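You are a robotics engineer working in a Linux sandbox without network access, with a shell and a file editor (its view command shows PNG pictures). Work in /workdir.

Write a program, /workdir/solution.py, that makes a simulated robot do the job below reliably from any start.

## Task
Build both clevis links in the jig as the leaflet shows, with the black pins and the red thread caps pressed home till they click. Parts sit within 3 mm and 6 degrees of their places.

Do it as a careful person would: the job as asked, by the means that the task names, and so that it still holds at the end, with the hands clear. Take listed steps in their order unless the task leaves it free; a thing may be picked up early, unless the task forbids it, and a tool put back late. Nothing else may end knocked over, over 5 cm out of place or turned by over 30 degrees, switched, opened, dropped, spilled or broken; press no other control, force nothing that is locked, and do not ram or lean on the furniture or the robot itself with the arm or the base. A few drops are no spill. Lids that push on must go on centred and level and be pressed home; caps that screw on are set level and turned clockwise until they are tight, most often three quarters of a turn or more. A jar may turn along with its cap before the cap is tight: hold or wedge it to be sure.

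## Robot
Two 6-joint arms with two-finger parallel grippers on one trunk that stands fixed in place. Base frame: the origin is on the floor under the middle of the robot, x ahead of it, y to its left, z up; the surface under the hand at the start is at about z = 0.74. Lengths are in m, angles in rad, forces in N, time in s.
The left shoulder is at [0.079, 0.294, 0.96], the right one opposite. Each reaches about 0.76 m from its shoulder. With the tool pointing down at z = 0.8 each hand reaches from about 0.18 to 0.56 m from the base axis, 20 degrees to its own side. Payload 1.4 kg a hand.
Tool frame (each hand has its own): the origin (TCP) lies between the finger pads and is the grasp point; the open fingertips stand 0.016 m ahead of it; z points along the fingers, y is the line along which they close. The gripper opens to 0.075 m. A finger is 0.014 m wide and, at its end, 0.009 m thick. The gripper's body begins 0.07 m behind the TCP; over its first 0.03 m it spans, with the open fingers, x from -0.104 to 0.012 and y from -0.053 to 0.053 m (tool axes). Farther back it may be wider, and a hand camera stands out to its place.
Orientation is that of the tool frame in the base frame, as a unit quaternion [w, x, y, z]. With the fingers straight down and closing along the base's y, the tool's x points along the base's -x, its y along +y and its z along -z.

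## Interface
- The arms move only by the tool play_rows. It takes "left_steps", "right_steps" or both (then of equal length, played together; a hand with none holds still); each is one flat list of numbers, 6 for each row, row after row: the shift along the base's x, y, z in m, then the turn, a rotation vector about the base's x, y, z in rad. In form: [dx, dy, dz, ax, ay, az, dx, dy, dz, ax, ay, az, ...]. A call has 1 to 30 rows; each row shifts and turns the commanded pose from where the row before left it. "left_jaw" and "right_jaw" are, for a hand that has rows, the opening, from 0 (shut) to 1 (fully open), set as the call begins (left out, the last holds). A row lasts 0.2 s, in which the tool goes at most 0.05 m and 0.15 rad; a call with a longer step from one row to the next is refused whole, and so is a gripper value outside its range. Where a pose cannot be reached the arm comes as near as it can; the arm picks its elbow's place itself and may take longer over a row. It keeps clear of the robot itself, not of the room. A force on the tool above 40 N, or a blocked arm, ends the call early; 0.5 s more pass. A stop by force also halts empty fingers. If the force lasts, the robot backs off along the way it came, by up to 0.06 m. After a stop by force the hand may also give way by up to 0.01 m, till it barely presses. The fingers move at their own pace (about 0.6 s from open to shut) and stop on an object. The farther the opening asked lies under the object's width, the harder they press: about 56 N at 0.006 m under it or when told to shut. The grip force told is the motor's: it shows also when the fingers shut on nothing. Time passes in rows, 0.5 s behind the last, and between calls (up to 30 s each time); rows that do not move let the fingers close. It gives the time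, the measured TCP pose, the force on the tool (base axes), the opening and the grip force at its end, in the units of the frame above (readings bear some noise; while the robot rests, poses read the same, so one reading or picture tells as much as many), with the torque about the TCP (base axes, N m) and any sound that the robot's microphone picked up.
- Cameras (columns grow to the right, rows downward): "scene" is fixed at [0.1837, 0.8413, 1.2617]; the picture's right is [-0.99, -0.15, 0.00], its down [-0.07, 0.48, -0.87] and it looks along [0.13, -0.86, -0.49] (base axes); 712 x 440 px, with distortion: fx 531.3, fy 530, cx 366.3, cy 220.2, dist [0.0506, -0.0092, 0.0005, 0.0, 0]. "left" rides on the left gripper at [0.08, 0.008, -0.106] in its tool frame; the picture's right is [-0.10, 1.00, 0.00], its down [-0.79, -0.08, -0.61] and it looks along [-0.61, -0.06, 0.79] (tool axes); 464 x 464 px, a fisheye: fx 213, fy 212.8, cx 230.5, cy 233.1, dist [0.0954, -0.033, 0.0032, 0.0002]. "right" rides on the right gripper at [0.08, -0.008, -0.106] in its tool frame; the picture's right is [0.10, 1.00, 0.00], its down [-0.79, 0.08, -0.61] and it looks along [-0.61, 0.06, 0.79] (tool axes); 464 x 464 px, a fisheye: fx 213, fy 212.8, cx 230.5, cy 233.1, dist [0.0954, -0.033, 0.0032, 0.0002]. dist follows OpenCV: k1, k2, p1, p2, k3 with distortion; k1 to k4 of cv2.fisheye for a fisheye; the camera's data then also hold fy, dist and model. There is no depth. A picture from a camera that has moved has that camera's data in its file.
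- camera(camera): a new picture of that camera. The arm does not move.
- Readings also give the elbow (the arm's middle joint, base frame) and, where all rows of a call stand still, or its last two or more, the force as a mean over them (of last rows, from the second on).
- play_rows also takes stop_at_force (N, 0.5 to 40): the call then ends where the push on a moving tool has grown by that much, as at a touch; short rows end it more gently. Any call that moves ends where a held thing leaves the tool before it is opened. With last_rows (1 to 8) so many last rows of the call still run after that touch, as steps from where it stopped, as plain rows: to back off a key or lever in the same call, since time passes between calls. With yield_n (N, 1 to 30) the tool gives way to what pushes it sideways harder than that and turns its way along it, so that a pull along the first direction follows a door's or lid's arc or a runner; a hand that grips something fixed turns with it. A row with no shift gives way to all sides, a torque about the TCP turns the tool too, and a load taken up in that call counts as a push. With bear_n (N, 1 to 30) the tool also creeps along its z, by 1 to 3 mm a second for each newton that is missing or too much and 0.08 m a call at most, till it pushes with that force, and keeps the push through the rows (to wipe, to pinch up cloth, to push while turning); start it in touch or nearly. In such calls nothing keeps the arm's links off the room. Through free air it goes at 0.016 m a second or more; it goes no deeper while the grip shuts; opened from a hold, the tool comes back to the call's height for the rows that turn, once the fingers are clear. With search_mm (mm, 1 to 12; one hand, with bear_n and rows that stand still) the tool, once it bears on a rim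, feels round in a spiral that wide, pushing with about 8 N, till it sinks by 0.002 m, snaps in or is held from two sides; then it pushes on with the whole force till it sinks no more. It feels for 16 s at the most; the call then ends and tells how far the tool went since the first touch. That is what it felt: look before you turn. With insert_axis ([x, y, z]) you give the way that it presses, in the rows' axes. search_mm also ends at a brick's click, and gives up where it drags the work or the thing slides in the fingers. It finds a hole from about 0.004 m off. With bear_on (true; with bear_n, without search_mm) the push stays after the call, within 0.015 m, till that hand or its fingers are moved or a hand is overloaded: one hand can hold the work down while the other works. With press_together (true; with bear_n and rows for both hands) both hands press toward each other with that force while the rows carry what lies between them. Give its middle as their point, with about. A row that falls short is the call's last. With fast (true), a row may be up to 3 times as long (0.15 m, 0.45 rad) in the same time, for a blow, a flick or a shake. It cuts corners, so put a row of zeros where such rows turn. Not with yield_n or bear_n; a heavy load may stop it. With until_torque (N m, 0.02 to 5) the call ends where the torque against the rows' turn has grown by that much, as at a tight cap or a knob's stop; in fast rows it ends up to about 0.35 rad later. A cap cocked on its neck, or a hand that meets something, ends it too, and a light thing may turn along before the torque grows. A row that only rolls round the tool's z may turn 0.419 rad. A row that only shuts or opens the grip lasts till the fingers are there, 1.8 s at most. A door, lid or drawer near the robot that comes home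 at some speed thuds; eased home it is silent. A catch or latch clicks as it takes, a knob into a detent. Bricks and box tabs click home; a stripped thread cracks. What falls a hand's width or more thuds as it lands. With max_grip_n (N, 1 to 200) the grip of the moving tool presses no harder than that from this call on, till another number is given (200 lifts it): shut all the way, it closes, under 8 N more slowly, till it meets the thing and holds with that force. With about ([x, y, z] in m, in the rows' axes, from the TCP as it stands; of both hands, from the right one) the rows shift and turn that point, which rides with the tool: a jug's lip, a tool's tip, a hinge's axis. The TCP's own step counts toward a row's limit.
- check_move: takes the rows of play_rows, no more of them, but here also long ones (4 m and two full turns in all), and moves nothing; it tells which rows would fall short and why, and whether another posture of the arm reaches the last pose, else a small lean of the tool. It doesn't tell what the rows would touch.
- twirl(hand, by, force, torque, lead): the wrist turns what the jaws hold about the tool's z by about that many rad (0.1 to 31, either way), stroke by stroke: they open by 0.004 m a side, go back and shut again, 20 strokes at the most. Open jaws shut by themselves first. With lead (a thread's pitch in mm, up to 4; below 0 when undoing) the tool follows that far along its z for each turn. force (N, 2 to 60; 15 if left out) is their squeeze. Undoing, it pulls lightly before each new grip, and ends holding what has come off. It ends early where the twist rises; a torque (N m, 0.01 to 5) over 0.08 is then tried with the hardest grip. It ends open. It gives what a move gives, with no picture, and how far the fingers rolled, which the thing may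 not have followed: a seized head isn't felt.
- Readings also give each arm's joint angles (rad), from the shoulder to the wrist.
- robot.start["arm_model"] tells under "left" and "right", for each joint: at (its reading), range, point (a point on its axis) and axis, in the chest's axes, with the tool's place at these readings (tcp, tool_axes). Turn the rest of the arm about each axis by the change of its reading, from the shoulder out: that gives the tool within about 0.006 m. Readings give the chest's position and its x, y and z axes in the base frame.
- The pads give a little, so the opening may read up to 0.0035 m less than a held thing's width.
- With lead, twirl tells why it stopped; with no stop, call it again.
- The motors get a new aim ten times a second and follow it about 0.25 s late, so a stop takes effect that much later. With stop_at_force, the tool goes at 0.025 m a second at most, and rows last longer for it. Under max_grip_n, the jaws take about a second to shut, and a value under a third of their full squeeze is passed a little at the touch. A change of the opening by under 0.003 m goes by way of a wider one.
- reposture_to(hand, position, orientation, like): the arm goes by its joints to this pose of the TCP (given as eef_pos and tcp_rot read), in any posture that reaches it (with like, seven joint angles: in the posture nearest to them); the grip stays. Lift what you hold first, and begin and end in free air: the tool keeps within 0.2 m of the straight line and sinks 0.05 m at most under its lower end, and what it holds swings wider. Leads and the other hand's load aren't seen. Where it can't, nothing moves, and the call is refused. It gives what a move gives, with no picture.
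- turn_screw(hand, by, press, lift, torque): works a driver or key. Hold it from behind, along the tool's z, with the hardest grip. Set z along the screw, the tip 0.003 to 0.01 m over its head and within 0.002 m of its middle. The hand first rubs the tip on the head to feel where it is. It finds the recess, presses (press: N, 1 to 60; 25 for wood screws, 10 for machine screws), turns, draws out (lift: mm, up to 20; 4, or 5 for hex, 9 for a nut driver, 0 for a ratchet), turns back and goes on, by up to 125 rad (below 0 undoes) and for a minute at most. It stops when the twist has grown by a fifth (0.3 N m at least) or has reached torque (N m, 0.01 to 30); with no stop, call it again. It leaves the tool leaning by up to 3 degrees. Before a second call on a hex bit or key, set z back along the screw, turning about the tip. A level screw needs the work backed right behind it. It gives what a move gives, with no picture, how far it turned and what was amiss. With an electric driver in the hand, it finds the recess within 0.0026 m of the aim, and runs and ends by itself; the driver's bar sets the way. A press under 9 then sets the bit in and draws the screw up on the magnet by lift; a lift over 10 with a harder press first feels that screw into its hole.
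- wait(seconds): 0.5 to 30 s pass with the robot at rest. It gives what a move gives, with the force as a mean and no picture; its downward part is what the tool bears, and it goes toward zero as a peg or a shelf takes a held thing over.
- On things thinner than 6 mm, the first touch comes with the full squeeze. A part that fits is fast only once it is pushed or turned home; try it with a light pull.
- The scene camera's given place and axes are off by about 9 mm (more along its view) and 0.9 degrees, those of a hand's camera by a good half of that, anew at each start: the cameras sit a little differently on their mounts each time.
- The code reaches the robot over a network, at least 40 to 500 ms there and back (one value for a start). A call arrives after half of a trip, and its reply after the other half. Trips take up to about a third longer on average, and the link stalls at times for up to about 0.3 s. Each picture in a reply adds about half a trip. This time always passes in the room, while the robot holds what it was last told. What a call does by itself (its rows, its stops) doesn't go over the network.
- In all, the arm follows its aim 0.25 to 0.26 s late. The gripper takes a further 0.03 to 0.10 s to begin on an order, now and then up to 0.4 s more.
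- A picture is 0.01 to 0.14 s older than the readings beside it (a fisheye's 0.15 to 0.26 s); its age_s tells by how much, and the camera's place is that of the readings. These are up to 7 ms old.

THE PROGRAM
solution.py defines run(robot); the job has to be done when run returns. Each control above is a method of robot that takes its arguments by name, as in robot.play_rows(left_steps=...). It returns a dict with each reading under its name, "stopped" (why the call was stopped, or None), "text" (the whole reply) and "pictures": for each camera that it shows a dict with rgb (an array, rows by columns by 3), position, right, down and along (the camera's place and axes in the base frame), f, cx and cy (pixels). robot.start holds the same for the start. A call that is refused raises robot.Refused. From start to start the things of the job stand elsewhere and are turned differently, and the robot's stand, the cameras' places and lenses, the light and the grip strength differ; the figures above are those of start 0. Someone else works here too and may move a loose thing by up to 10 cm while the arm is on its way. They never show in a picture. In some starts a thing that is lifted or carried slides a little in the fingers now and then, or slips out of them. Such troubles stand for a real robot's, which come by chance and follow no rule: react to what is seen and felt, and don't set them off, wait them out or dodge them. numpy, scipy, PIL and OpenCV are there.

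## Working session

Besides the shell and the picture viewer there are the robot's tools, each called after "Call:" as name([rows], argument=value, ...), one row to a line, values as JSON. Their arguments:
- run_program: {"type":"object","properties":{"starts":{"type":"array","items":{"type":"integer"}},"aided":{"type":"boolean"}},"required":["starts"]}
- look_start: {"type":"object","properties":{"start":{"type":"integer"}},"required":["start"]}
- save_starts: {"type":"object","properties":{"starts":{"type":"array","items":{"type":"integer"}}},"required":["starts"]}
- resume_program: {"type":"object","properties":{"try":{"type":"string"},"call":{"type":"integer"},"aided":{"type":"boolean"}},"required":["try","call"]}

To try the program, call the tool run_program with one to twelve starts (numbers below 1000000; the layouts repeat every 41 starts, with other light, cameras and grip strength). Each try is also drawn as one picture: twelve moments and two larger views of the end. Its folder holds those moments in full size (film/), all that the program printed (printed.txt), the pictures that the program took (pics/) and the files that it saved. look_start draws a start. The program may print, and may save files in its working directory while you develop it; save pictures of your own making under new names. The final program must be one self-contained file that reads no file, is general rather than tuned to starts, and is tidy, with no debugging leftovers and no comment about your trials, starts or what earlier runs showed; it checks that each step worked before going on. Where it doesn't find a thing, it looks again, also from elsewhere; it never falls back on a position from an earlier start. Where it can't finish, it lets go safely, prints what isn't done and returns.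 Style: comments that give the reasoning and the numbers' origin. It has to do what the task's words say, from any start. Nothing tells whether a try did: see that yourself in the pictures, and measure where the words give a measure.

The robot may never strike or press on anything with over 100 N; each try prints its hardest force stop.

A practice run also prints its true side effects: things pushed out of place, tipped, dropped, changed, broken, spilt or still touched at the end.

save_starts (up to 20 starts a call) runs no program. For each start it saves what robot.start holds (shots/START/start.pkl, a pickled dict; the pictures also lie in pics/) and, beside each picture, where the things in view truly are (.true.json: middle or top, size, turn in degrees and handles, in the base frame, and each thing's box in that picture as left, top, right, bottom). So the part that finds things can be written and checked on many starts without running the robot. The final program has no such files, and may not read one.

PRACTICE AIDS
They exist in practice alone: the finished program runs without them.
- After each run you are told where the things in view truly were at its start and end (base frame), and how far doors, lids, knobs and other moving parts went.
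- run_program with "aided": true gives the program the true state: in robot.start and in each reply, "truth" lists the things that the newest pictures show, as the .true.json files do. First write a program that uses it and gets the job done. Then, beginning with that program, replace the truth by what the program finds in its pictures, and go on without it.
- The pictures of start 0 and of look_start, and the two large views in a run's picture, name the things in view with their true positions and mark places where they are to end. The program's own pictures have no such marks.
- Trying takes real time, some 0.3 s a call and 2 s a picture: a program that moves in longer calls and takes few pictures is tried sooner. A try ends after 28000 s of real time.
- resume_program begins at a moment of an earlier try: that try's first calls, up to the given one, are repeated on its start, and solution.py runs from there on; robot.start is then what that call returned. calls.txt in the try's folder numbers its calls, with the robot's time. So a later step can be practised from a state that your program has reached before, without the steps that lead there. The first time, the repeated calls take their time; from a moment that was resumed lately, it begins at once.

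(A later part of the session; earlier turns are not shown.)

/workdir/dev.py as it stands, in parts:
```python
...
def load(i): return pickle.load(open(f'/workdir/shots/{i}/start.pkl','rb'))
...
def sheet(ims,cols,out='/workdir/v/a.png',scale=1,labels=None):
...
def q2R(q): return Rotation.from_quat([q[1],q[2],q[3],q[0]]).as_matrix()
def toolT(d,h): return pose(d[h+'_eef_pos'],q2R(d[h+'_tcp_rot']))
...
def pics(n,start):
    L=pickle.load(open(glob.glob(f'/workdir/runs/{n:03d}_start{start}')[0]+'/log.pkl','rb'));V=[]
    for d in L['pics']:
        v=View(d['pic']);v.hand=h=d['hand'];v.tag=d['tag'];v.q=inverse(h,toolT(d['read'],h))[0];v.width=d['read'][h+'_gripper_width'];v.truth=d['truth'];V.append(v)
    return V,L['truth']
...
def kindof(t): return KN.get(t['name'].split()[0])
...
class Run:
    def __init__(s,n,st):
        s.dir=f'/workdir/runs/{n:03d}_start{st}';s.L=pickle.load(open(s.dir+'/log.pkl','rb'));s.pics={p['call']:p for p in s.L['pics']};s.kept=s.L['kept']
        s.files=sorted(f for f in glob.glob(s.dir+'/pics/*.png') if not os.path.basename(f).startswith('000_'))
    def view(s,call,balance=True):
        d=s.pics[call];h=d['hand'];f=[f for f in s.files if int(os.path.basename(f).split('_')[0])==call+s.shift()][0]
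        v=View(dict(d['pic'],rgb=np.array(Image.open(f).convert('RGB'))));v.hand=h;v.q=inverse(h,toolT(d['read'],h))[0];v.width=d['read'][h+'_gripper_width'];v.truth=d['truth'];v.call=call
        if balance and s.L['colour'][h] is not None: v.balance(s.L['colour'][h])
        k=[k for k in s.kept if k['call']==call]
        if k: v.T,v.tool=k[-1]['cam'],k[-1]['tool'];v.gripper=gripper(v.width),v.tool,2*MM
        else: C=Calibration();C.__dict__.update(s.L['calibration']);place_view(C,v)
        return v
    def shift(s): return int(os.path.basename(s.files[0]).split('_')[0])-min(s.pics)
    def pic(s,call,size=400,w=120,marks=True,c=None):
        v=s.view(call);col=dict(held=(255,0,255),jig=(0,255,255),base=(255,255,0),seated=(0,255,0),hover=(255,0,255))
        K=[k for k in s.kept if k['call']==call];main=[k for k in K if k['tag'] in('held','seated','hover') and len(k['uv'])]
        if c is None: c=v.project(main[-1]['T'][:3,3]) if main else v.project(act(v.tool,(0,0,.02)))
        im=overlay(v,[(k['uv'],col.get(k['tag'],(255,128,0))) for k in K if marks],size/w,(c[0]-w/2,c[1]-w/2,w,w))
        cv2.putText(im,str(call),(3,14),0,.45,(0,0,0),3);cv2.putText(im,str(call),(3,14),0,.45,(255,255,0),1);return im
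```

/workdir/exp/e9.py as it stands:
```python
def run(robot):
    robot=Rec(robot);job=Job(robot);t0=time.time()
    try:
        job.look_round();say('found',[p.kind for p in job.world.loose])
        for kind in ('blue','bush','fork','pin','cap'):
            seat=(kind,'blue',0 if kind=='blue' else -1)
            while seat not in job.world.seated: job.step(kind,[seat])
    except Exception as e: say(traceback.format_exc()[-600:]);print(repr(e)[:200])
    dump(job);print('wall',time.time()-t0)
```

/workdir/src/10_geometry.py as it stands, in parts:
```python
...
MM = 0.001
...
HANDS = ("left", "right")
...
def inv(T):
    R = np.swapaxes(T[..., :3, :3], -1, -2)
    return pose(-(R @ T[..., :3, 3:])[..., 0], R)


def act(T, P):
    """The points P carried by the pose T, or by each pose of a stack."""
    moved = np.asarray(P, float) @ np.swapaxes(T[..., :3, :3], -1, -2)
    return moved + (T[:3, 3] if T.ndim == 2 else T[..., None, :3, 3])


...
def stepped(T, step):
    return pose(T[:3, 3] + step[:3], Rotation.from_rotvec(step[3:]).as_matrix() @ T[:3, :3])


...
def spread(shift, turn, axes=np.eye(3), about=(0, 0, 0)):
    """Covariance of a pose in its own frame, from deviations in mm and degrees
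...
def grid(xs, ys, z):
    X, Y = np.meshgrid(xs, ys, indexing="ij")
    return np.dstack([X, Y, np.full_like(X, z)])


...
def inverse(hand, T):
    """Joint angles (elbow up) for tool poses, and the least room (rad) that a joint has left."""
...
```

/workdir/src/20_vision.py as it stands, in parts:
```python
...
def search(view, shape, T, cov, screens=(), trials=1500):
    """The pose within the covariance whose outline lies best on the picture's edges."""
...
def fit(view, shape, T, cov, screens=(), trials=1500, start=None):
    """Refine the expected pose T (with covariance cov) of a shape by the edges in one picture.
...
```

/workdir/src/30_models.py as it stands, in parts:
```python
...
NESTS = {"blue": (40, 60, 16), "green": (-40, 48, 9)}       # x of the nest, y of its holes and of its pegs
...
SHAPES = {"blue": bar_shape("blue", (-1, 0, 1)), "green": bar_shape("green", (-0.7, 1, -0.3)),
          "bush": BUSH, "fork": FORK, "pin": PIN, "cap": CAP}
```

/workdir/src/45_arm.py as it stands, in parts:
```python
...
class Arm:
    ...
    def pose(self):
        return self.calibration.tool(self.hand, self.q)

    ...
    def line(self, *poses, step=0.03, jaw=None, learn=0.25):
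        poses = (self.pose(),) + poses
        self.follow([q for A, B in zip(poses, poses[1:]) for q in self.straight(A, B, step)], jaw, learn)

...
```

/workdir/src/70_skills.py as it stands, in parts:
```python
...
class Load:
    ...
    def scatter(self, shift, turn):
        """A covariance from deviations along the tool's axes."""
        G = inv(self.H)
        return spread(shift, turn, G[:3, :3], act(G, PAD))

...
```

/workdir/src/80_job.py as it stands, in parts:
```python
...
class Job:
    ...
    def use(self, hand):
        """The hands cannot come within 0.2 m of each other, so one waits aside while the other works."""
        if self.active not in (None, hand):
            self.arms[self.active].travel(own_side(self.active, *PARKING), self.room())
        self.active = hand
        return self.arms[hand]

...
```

View /workdir/v/a.png

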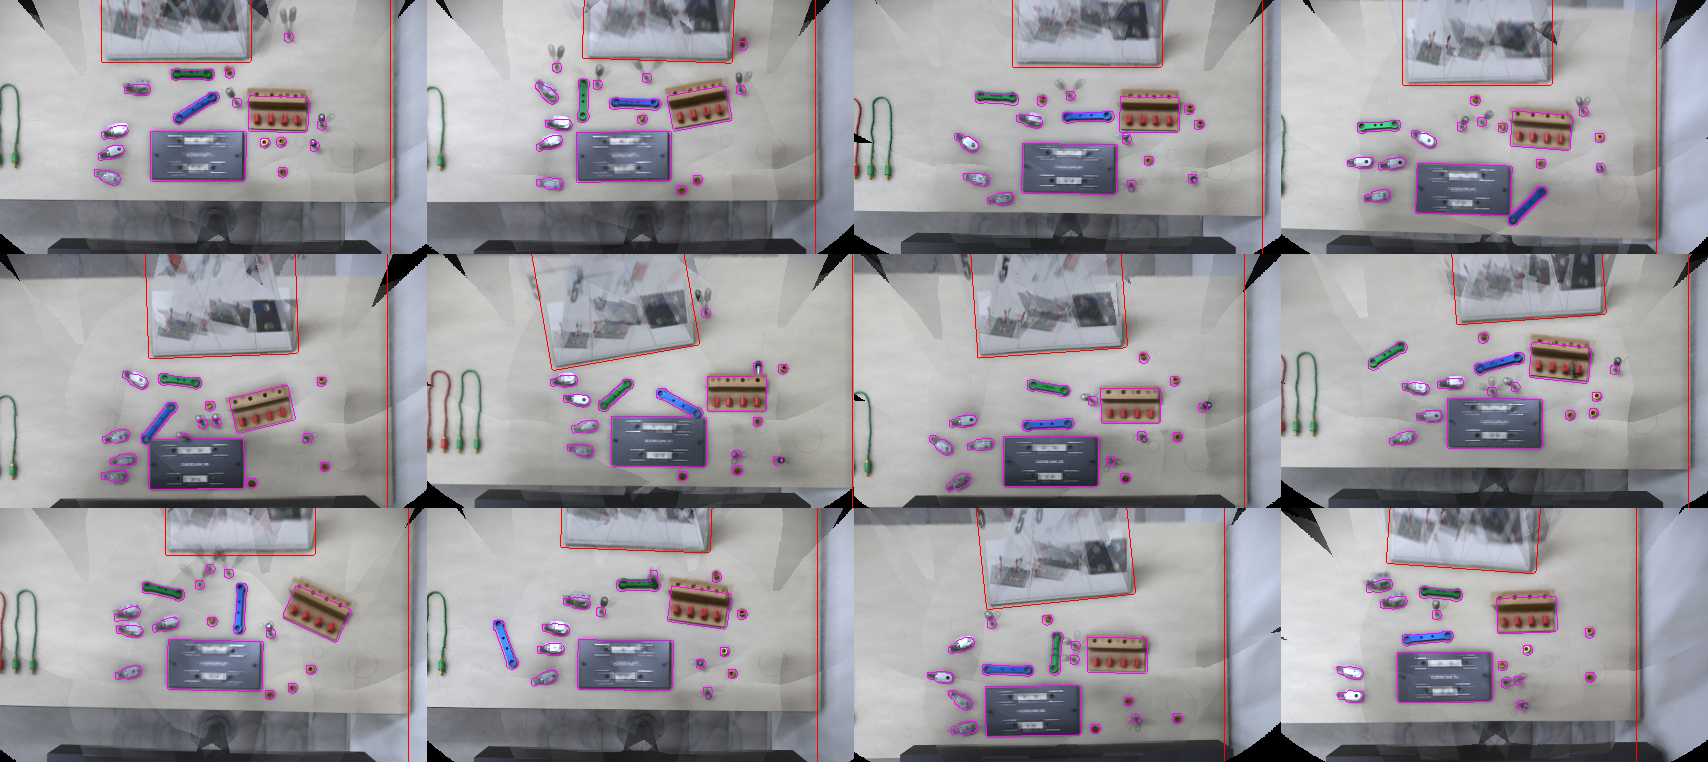

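```bash
cd /workdir && ls runs/013_start8/pics | grep png | tr '\n' ' ' | cut -c1-900; python3 -c "
import pickle;exec(open('dev.py').read());L=pickle.load(open('runs/013_start8/log.pkl','rb'));print([p['call'] for p in L['pics']])"
```

```text
000_left.png 000_right.png 000_scene.png 003_right.png 006_right.png 008_right.png 011_right.png 013_right.png 016_right.png 018_right.png 022_left.png 024_left.png 027_left.png 029_left.png 032_left.png 034_left.png 037_left.png 040_left.png 044_left.png 047_left.png 050_left.png 052_left.png 054_left.png 059_left.png 063_left.png 066_left.png 070_left.png 073_left.png 075_left.png 077_left.png 083_left.png 086_left.png 089_left.png 094_left.png 098_left.png 100_left.png 102_left.png 104_left.png 107_left.png 109_left.png 111_left.png 116_left.png 118_left.png 126_left.png 129_left.png 131_left.png 143_left.png 147_left.png 150_right.png 155_right.png 157_right.png 159_right.png 162_right.png 165_right.png 167_right.png 169_right.png 172_right.png 174_right.png 177_right.png 179_right.png 
[3, 5, 7, 9, 11, 13, 15, 18, 20, 22, 24, 26, 28, 30, 32, 36, 38, 40, 42, 44, 48, 51, 53, 57, 59, 61, 63, 68, 71, 73, 77, 80, 82, 84, 86, 88, 90, 92, 96, 98, 105, 107, 109, 120, 123, 126, 130, 132, 134, 136, 139, 141, 143, 146, 148, 150, 152]
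```

```bash
cd /workdir && python3 - <<'E'
p='dev.py';s=open(p).read()
s=s.replace("f=[f for f in s.files if int(os.path.basename(f).split('_')[0])==call+s.shift()][0]","f=s.files[sorted(s.pics).index(call)]")
s=s.replace("s.files=sorted(f for f in glob.glob(s.dir+'/pics/*.png') if not os.path.basename(f).startswith('000_'))","s.files=sorted((f for f in glob.glob(s.dir+'/pics/*.png') if not os.path.basename(f).startswith('000_')),key=lambda f:int(os.path.basename(f).split('_')[0]))")
open(p,'w').write(s)
E
cat > lg <<'E'
#!/bin/bash
# lg run start [from to] [pattern to drop]
awk -v a=${3:-0} -v b=${4:-99999} '$1>=a && $1<=b' /workdir/runs/$(printf %03d $1)_start$2/log.txt | grep -v -E "${5:- (held|jig|base|settle|carry|hover|width) }" | cut -c1-${W:-150}
E
chmod +x lg; export OMP_NUM_THREADS=1; python3 - <<'E'
exec(open('dev.py').read())
R=Run(13,8);sheet([R.pic(c,320,110) for c in (53,57,61,63,68,71,86,88,92,96,109,120,123,134,152)],5)
E
```

```text
(no output)
```

View /workdir/v/a.png

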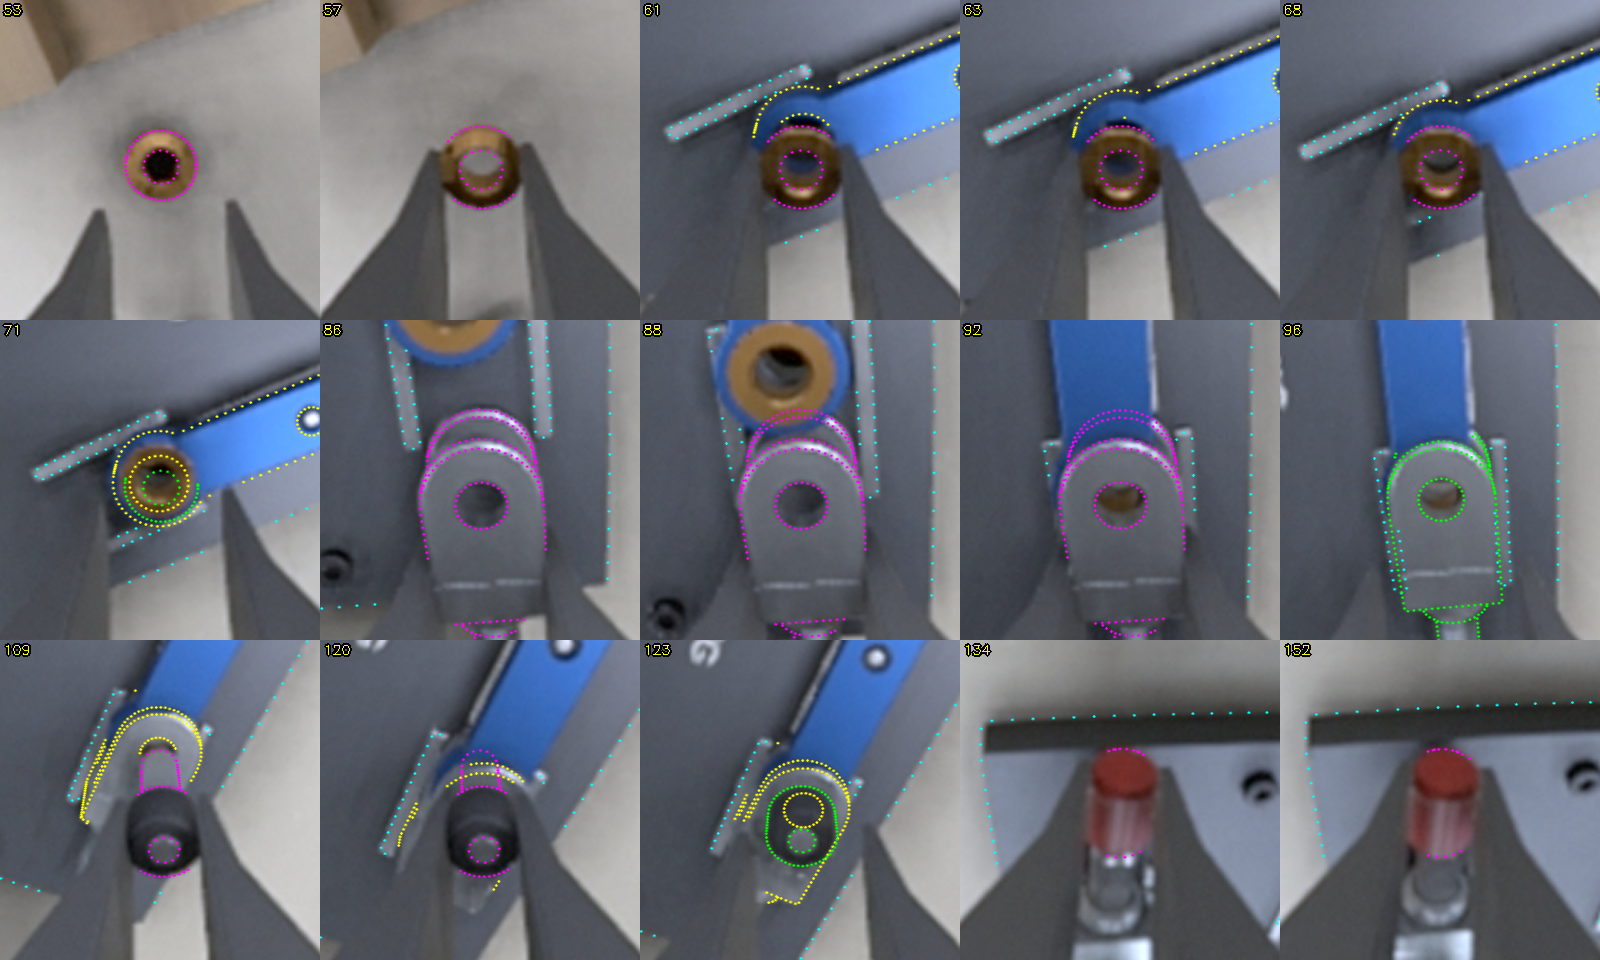

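```bash
cd /workdir
cat > exp/t26.py <<'E'
exec(open('/workdir/dev.py').read())
def centre(name,T): return act(T,(.0225,0,0)) if name=='fork' else T[:3,3]
def jig_true(R):
    b=[t for p in R.pics.values() for t in p['truth'] if kindof(t) in NESTS and abs(t['centre'][2]-.763)<6e-4 and abs(abs(t['yaw'])-90)<2]
    c=np.median([np.array(t['centre'])-(NESTS[kindof(t)][0]*MM,0,0) for t in b],0);return pose((c[0],c[1],.752))
def errors(R):
    J=jig_true(R);out={}
    for call,p in R.pics.items():
        K={k['tag']:k for k in R.kept if k['call']==call}
        if 'jig' not in K: continue
        for tag in('held','base','seated'):
            if tag not in K: continue
            k=K[tag];c=act(J@inv(K['jig']['T']),centre(k['name'],k['T']));tr=[t['centre'] for t in p['truth'] if kindof(t)==k['name']]
            if tr:
                d=min((c-t for t in tr),key=np.linalg.norm)/MM
                if np.linalg.norm(d)<15: out.setdefault((tag,k['name']),[]).append(np.r_[d,d@k['tool'][:3,:3]])
    return J,out
if __name__=='__main__':
  for st in sys.argv[2:]:
    R=Run(int(sys.argv[1]),int(st));J,out=errors(R);print(st,J[:3,3],R.L['calibration']['x'][48:])
    for k,d in out.items(): print('  ',k,len(d),'base',np.mean(d,0)[:3].round(1),'tool',np.mean(d,0)[3:].round(1),'sd',np.std(d,0)[:3].round(1))
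E
export OMP_NUM_THREADS=1; python3 exp/t26.py 13 3 7 8; python3 - <<'E'
exec(open('dev.py').read())
A=Run(13,3);B=Run(13,7);sheet([A.pic(c,320,110) for c in (146,152,160,162)]+[A.pic(162,320,464,c=(232,232))]+[B.pic(c,320,110) for c in (131,135,137,141)]+[B.pic(141,320,464,c=(232,232))],5)
E
```

```text
3 [0.4  0.05 0.75] [ 0.39  0.05  0.75 -0.01]
   ('held', 'blue') 4 base [-0.3  0.6  1.2] tool [ 0.4 -0.2 -1.3] sd [0.1 0.8 0.2]
   ('seated', 'blue') 1 base [-0.4  0.9  1. ] tool [ 0.7 -0.4 -1.1] sd [0. 0. 0.]
   ('held', 'bush') 12 base [-0.6  0.2  0.6] tool [ 0.7 -0.1 -0.6] sd [0.3 0.3 0.4]
   ('base', 'blue') 13 base [ 0.4  0.6 -0. ] tool [-0.1  0.7  0. ] sd [0.3 0.2 0.2]
   ('seated', 'bush') 1 base [-0.4  0.   0.8] tool [ 0.4 -0.1 -0.8] sd [0. 0. 0.]
   ('held', 'fork') 7 base [-0.2 -0.3 -0.6] tool [-0.1 -0.2  0.7] sd [0.3 0.5 0.3]
   ('seated', 'fork') 1 base [-0.   0.5 -0.4] tool [ 0.6 -0.   0.2] sd [0. 0. 0.]
   ('base', 'fork') 25 base [ 0.1  1.  -0.1] tool [-0.4  0.1  0.1] sd [0.1 0.5 0. ]
   ('held', 'cap') 19 base [-0.3 -0.1  2.9] tool [ 0.2  0.3 -2.9] sd [0.5 1.3 0.7]
7 [0.35 0.   0.75] [ 0.36 -0.01  0.75 -0.02]
   ('held', 'blue') 5 base [-0.4 -0.1  0.5] tool [ 0.   0.4 -0.5] sd [0.2 0.3 0.4]
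   ('seated', 'blue') 1 base [ 0.2 -0.3  0.4] tool [ 0.2 -0.2 -0.4] sd [0. 0. 0.]
   ('held', 'bush') 4 base [-0.3  1.1  1.1] tool [ 1.2  0.1 -1.1] sd [0.2 0.5 0.3]
   ('base', 'blue') 5 base [ 0.7  0.5 -0.3] tool [0.2 0.8 0.3] sd [0.2 0.3 0.4]
   ('seated', 'bush') 1 base [-0.2  1.1  0.7] tool [ 1.2  0.2 -0.6] sd [0. 0. 0.]
   ('held', 'fork') 9 base [-0.  -0.2 -0.5] tool [ 0.  -0.   0.5] sd [0.2 0.6 0.9]
   ('seated', 'fork') 1 base [-0.1  1.  -0.2] tool [ 1.  -0.1 -0.2] sd [0. 0. 0.]
   ('held', 'pin') 4 base [0.  0.2 0.3] tool [ 0.2  0.1 -0.3] sd [0.2 0.2 0.3]
   ('base', 'fork') 8 base [-0.   1.3 -0.1] tool [0.  0.2 0.1] sd [0.2 0.5 0. ]
   ('seated', 'pin') 1 base [-0.2  0.  -0.7] tool [ 0.1 -0.2  0.7] sd [0. 0. 0.]
   ('held', 'cap') 3 base [0.5 0.3 1.8] tool [-0.3 -0.5 -1.8] sd [0.5 0.7 0.1]
8 [0.3  0.1  0.75] [ 0.29  0.09  0.75 -0.03]
   ('held', 'blue') 5 base [-0.1 -0.1  0.3] tool [-0.1 -0.1 -0.3] sd [0.2 0.3 0.2]
   ('seated', 'blue') 1 base [ 0.3 -0.2  0.6] tool [-0.2  0.3 -0.6] sd [0. 0. 0.]
   ('held', 'bush') 4 base [-1.   0.3  1.2] tool [ 1.2 -0.1 -0.9] sd [0.4 0.4 0.2]
   ('base', 'blue') 5 base [-0.  -0.2  0.3] tool [ 0.  -0.2 -0.3] sd [0.3 0.3 0.1]
   ('seated', 'bush') 1 base [ 2.  -0.   0.4] tool [-1.8  0.8 -0.7] sd [0. 0. 0.]
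   ('held', 'fork') 7 base [ 0.1 -0.9 -1.3] tool [-0.9  0.1  1.3] sd [0.3 0.4 0.5]
   ('seated', 'fork') 1 base [ 0.3 -0.7 -1.7] tool [-0.7  0.3  1.7] sd [0. 0. 0.]
   ('base', 'fork') 14 base [-0.3  0.8 -0.1] tool [-0.6  0.4  0.3] sd [0.4 0.4 0. ]
   ('held', 'cap') 10 base [ 0.3 -2.9  2.8] tool [ 2.2  0.  -3.4] sd [0.6 0.4 0.4]
```

View /workdir/v/a.png

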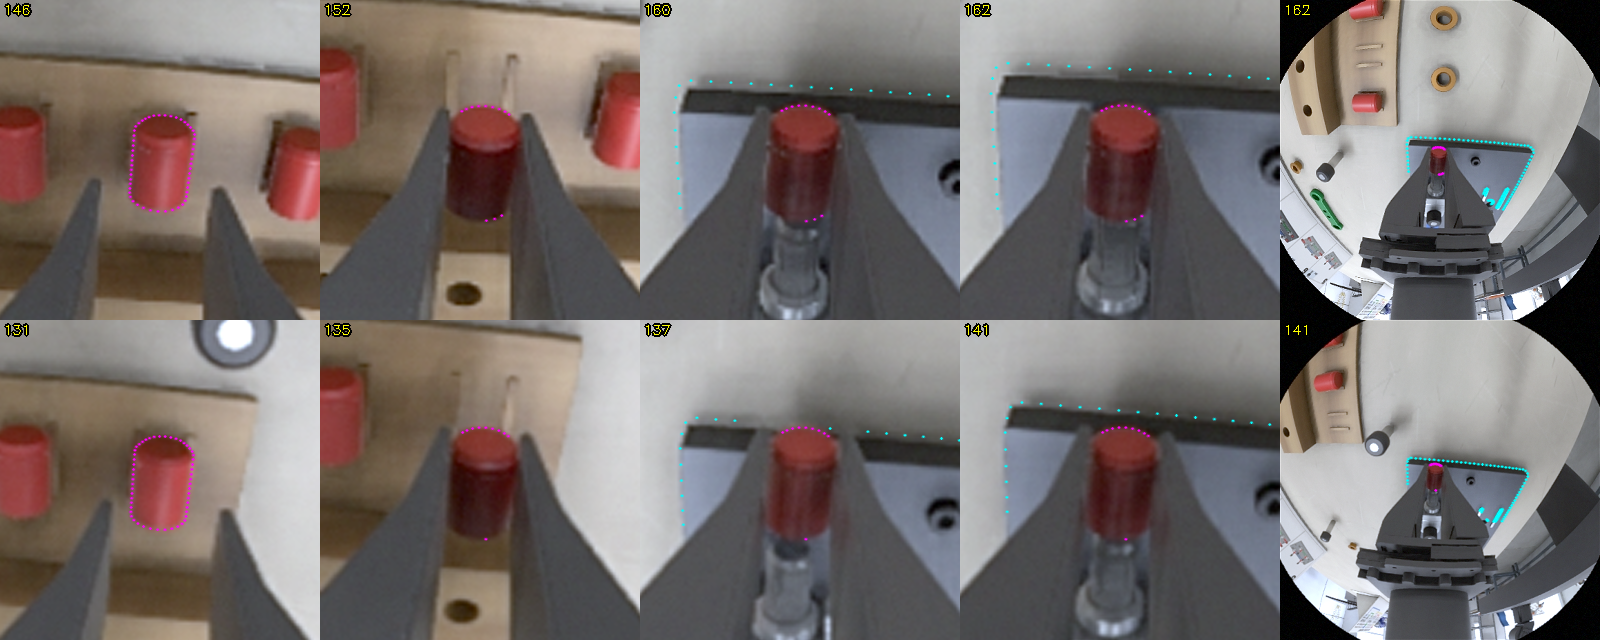

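```bash
cd /workdir && export OMP_NUM_THREADS=1; python3 - <<'E'
exec(open('dev.py').read())
for st in (3,7,8):
    R=Run(13,st);print(st);n=0
    for k in R.kept:
        if k['tag'] in('hover',) or (k['name']=='cap' and n<3):
            n+=k['name']=='cap' and k['tag']=='held'
            p=R.pics[k['call']];c=act(k['T'],(.0225,0,0)) if k['name']=='fork' else k['T'][:3,3]
            t=min((t['centre'] for t in p['truth'] if kindof(t)==k['name']),key=lambda t:np.linalg.norm(t-c));v=R.view(k['call'])
            f=fit(v,SHAPES[k['name']],k['T'],spread(5,1),[v.gripper],start=k['T'])
            print('  ',k['call'],p['hand'][0],k['tag'],k['name'],(c-t)/MM,'free dz %.1f'%((f.T-k['T'])[2,3]/MM),'in tool',act(inv(k['tool']),c)/MM,'tool z %.1f'%(k['tool'][2,3]/MM),t[2])
E
```

```text
3
   32 l hover blue [-3.44 -6.47 -0.83] free dz -0.1 in tool [-25.8   -5.41  53.32] tool z 791.8 0.745
   53 r hover bush [-4.35 -2.79  0.61] free dz 1.5 in tool [-0.95 -1.72 50.18] tool z 795.8 0.745
   92 l hover fork [ 0.68 -2.44 -1.04] free dz -1.6 in tool [-1.47 -1.74 49.4 ] tool z 797.2 0.752
   118 r hover pin [ 60.47 -24.51   0.26] free dz -2.7 in tool [-1.57  2.14 60.21] tool z 821.5 0.761
   146 r hover cap [-4.49 -3.08  1.13] free dz -0.9 in tool [-6.26  2.41 45.05] tool z 800.2 0.754
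   152 r held cap [-3.76 -2.2   1.28] free dz 0.9 in tool [-4.91  0.05 11.08] tool z 790.4 0.778
   154 r held cap [-3.22 -2.92  1.55] free dz 0.5 in tool [-4.84  0.02 11.03] tool z 774.6 0.762
   156 r held cap [-3.45 -2.49  1.53] free dz 1.5 in tool [-4.68  0.09 10.76] tool z 776.3 0.764
7
   33 r hover blue [10.   -4.43 -0.22] free dz 0.9 in tool [ 0.01 -1.1  49.57] tool z 793.6 0.745
   55 r hover bush [ 6.23 -6.    0.55] free dz 0.7 in tool [-0.22  0.62 50.78] tool z 796.3 0.745
   76 l hover fork [14.61 -6.97 -1.42] free dz -2.6 in tool [ 2.86 -1.97 45.97] tool z 795.0 0.752
   105 r hover pin [ 7.6  -5.81  0.26] free dz -3.0 in tool [ 1.52 -1.16 62.95] tool z 824.2 0.761
   131 r hover cap [  8.47 -10.74   1.09] free dz -1.5 in tool [-5.9  -0.84 46.77] tool z 801.8 0.754
   135 r held cap [  8.66 -10.6   -0.35] free dz -0.3 in tool [-5.94 -0.02 11.72] tool z 790.4 0.779
   137 r held cap [10.21 -8.39  0.63] free dz 0.1 in tool [-5.92 -0.01 11.73] tool z 774.4 0.762
   139 r held cap [ 9.46 -7.25  0.56] free dz 0.6 in tool [-5.82 -0.01 11.68] tool z 775.3 0.763
8
   32 l hover blue [-9.06 -8.25  1.3 ] free dz 0.9 in tool [30.08  1.16 46.42] tool z 793.2 0.745
   53 l hover bush [ -4.58 -13.91   0.46] free dz -1.7 in tool [-0.57 -1.82 51.72] tool z 796.6 0.745
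   73 l hover fork [ 6.96 -7.7  -1.19] free dz -1.3 in tool [-1.03 -2.2  48.19] tool z 799.0 0.752
   98 l hover pin [-33.36  41.94  13.2 ] free dz -4.5 in tool [ 1.56  0.92 64.9 ] tool z 826.1 0.748
   126 r hover cap [-12.44  -9.     1.89] free dz -3.0 in tool [-1.14  1.06 47.35] tool z 802.0 0.754
   130 r held cap [-13.26  -9.12   1.33] free dz -1.9 in tool [-3.56  0.1  14.11] tool z 792.4 0.778
   132 r held cap [ -9.59 -10.15   3.57] free dz 0.3 in tool [-3.36  0.14 14.22] tool z 776.5 0.76
   134 r held cap [ -7.8  -10.34   4.61] free dz -0.6 in tool [-3.16 -0.06 14.48] tool z 777.9 0.76
```

```bash
cd /workdir && cat > exp/t27.py <<'E'
exec(open('/workdir/dev.py').read())
import re,ast
def rd(text,h):
    g=lambda k:np.array(ast.literal_eval(re.search(h+'_'+k+r': (\[.*\])',text).group(1)))
    return pose(g('eef_pos'),q2R(g('tcp_rot'))),g('force')
def moves(n,st):
    R=Run(n,st);s=load(st) if os.path.exists(f'/workdir/shots/{st}') else None;aim={h:toolT(s,h) for h in HANDS};q={h:inverse(h,aim[h])[0] for h in HANDS};out=[]
    for call,_,k,text in R.L['texts']:
        for h in HANDS:
            if h+'_steps' in k:
                c0=inverse(h,aim[h])[0];cs=[]
                for r in np.reshape(k[h+'_steps'],(-1,6)): aim[h]=stepped(aim[h],r);cs.append(inverse(h,aim[h])[0])
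                T,F=rd(text,h);q1=inverse(h,T)[0];out.append(dict(call=call,h=h,q0=q[h],q1=q1,c0=c0,cs=np.array(cs),F=F));q[h]=q1
                if 'stopped' in text: aim[h]=T
    return out
if __name__=='__main__':
    import matplotlib;matplotlib.use('Agg');import matplotlib.pyplot as plt
    fig,ax=plt.subplots(3,6,figsize=(18,9))
    for row,st in enumerate((3,7,8)):
        L=[l.split() for l in open(f'/workdir/runs/013_start{st}/log.txt')];free={int(l[0])-(l[2]=='line_up') for l in L if l[2] in('line_up','settle')}
        M=[m for m in moves(13,st) if m['call'] in free]
        for j in range(6):
            ax[row,j].scatter([np.clip(m['q1'][j]-m['q0'][j],-.02,.02)*1e3 for m in M],[(m['cs'][-1][j]-m['q1'][j])*1e3 for m in M],c=['r' if m['h']=='left' else 'b' for m in M],s=12);ax[row,j].grid()
    plt.tight_layout();plt.savefig('/workdir/v/a.png',dpi=85)
E
python3 exp/t27.py
```

```text
Traceback (most recent call last):
  File "/workdir/exp/t27.py", line 17, in <module>
    import matplotlib;matplotlib.use('Agg');import matplotlib.pyplot as plt
    ^^^^^^^^^^^^^^^^^
ModuleNotFoundError: No module named 'matplotlib'
```

View /workdir/v/a.png

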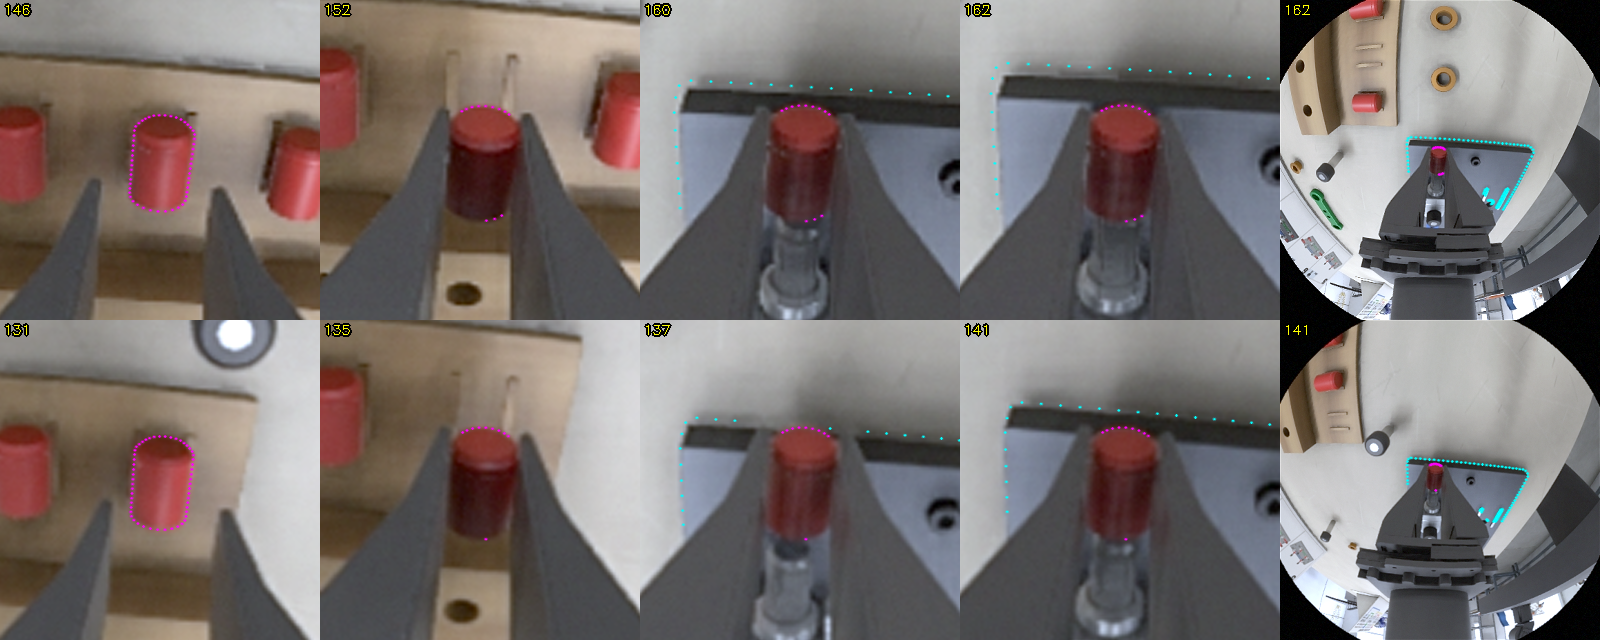

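```bash
cd /workdir && cat >> dev.py <<'E'
def scatter(x,y,xr,yr,cols=None,size=240,step=5):
    im=np.full((size,size,3),255,np.uint8);f=lambda a,b:(int((a+xr)/2/xr*(size-1)),int((yr-b)/2/yr*(size-1)))
    for g in np.arange(-100*step,100*step,step): c=(120,)*3 if g==0 else (220,)*3;cv2.line(im,f(g,-yr),f(g,yr),c);cv2.line(im,f(-xr,g),f(xr,g),c)
    for i,(a,b) in enumerate(zip(x,y)): cv2.circle(im,f(np.clip(a,-xr,xr),np.clip(b,-yr,yr)),2,(0,0,255) if cols is None else cols[i],-1)
    return cv2.copyMakeBorder(im,1,1,1,1,cv2.BORDER_CONSTANT)
E
python3 - <<'E'
s=open('exp/t27.py').read().split("if __name__")[0]+'''if __name__=='__main__':
    ims=[];n=int(sys.argv[1])
    for st in map(int,sys.argv[2:]):
        L=[l.split() for l in open(f'/workdir/runs/{n:03d}_start{st}/log.txt')];free={int(l[0])-(l[2]=='line_up') for l in L if l[2] in('line_up','settle')}
        M=[m for m in moves(n,st) if m['call'] in free]
        for j in range(6): ims.append(scatter([(m['q1'][j]-m['q0'][j])*1e3 for m in M],[(m['cs'][-1][j]-m['q1'][j])*1e3 for m in M],20,25,[(255,0,0) if m['h']=='left' else (0,0,255) for m in M]))
    sheet(ims,6)
'''
open('exp/t27.py','w').write(s)
E
python3 exp/t27.py 13 3 7 8 && echo done
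```

```text
done
```

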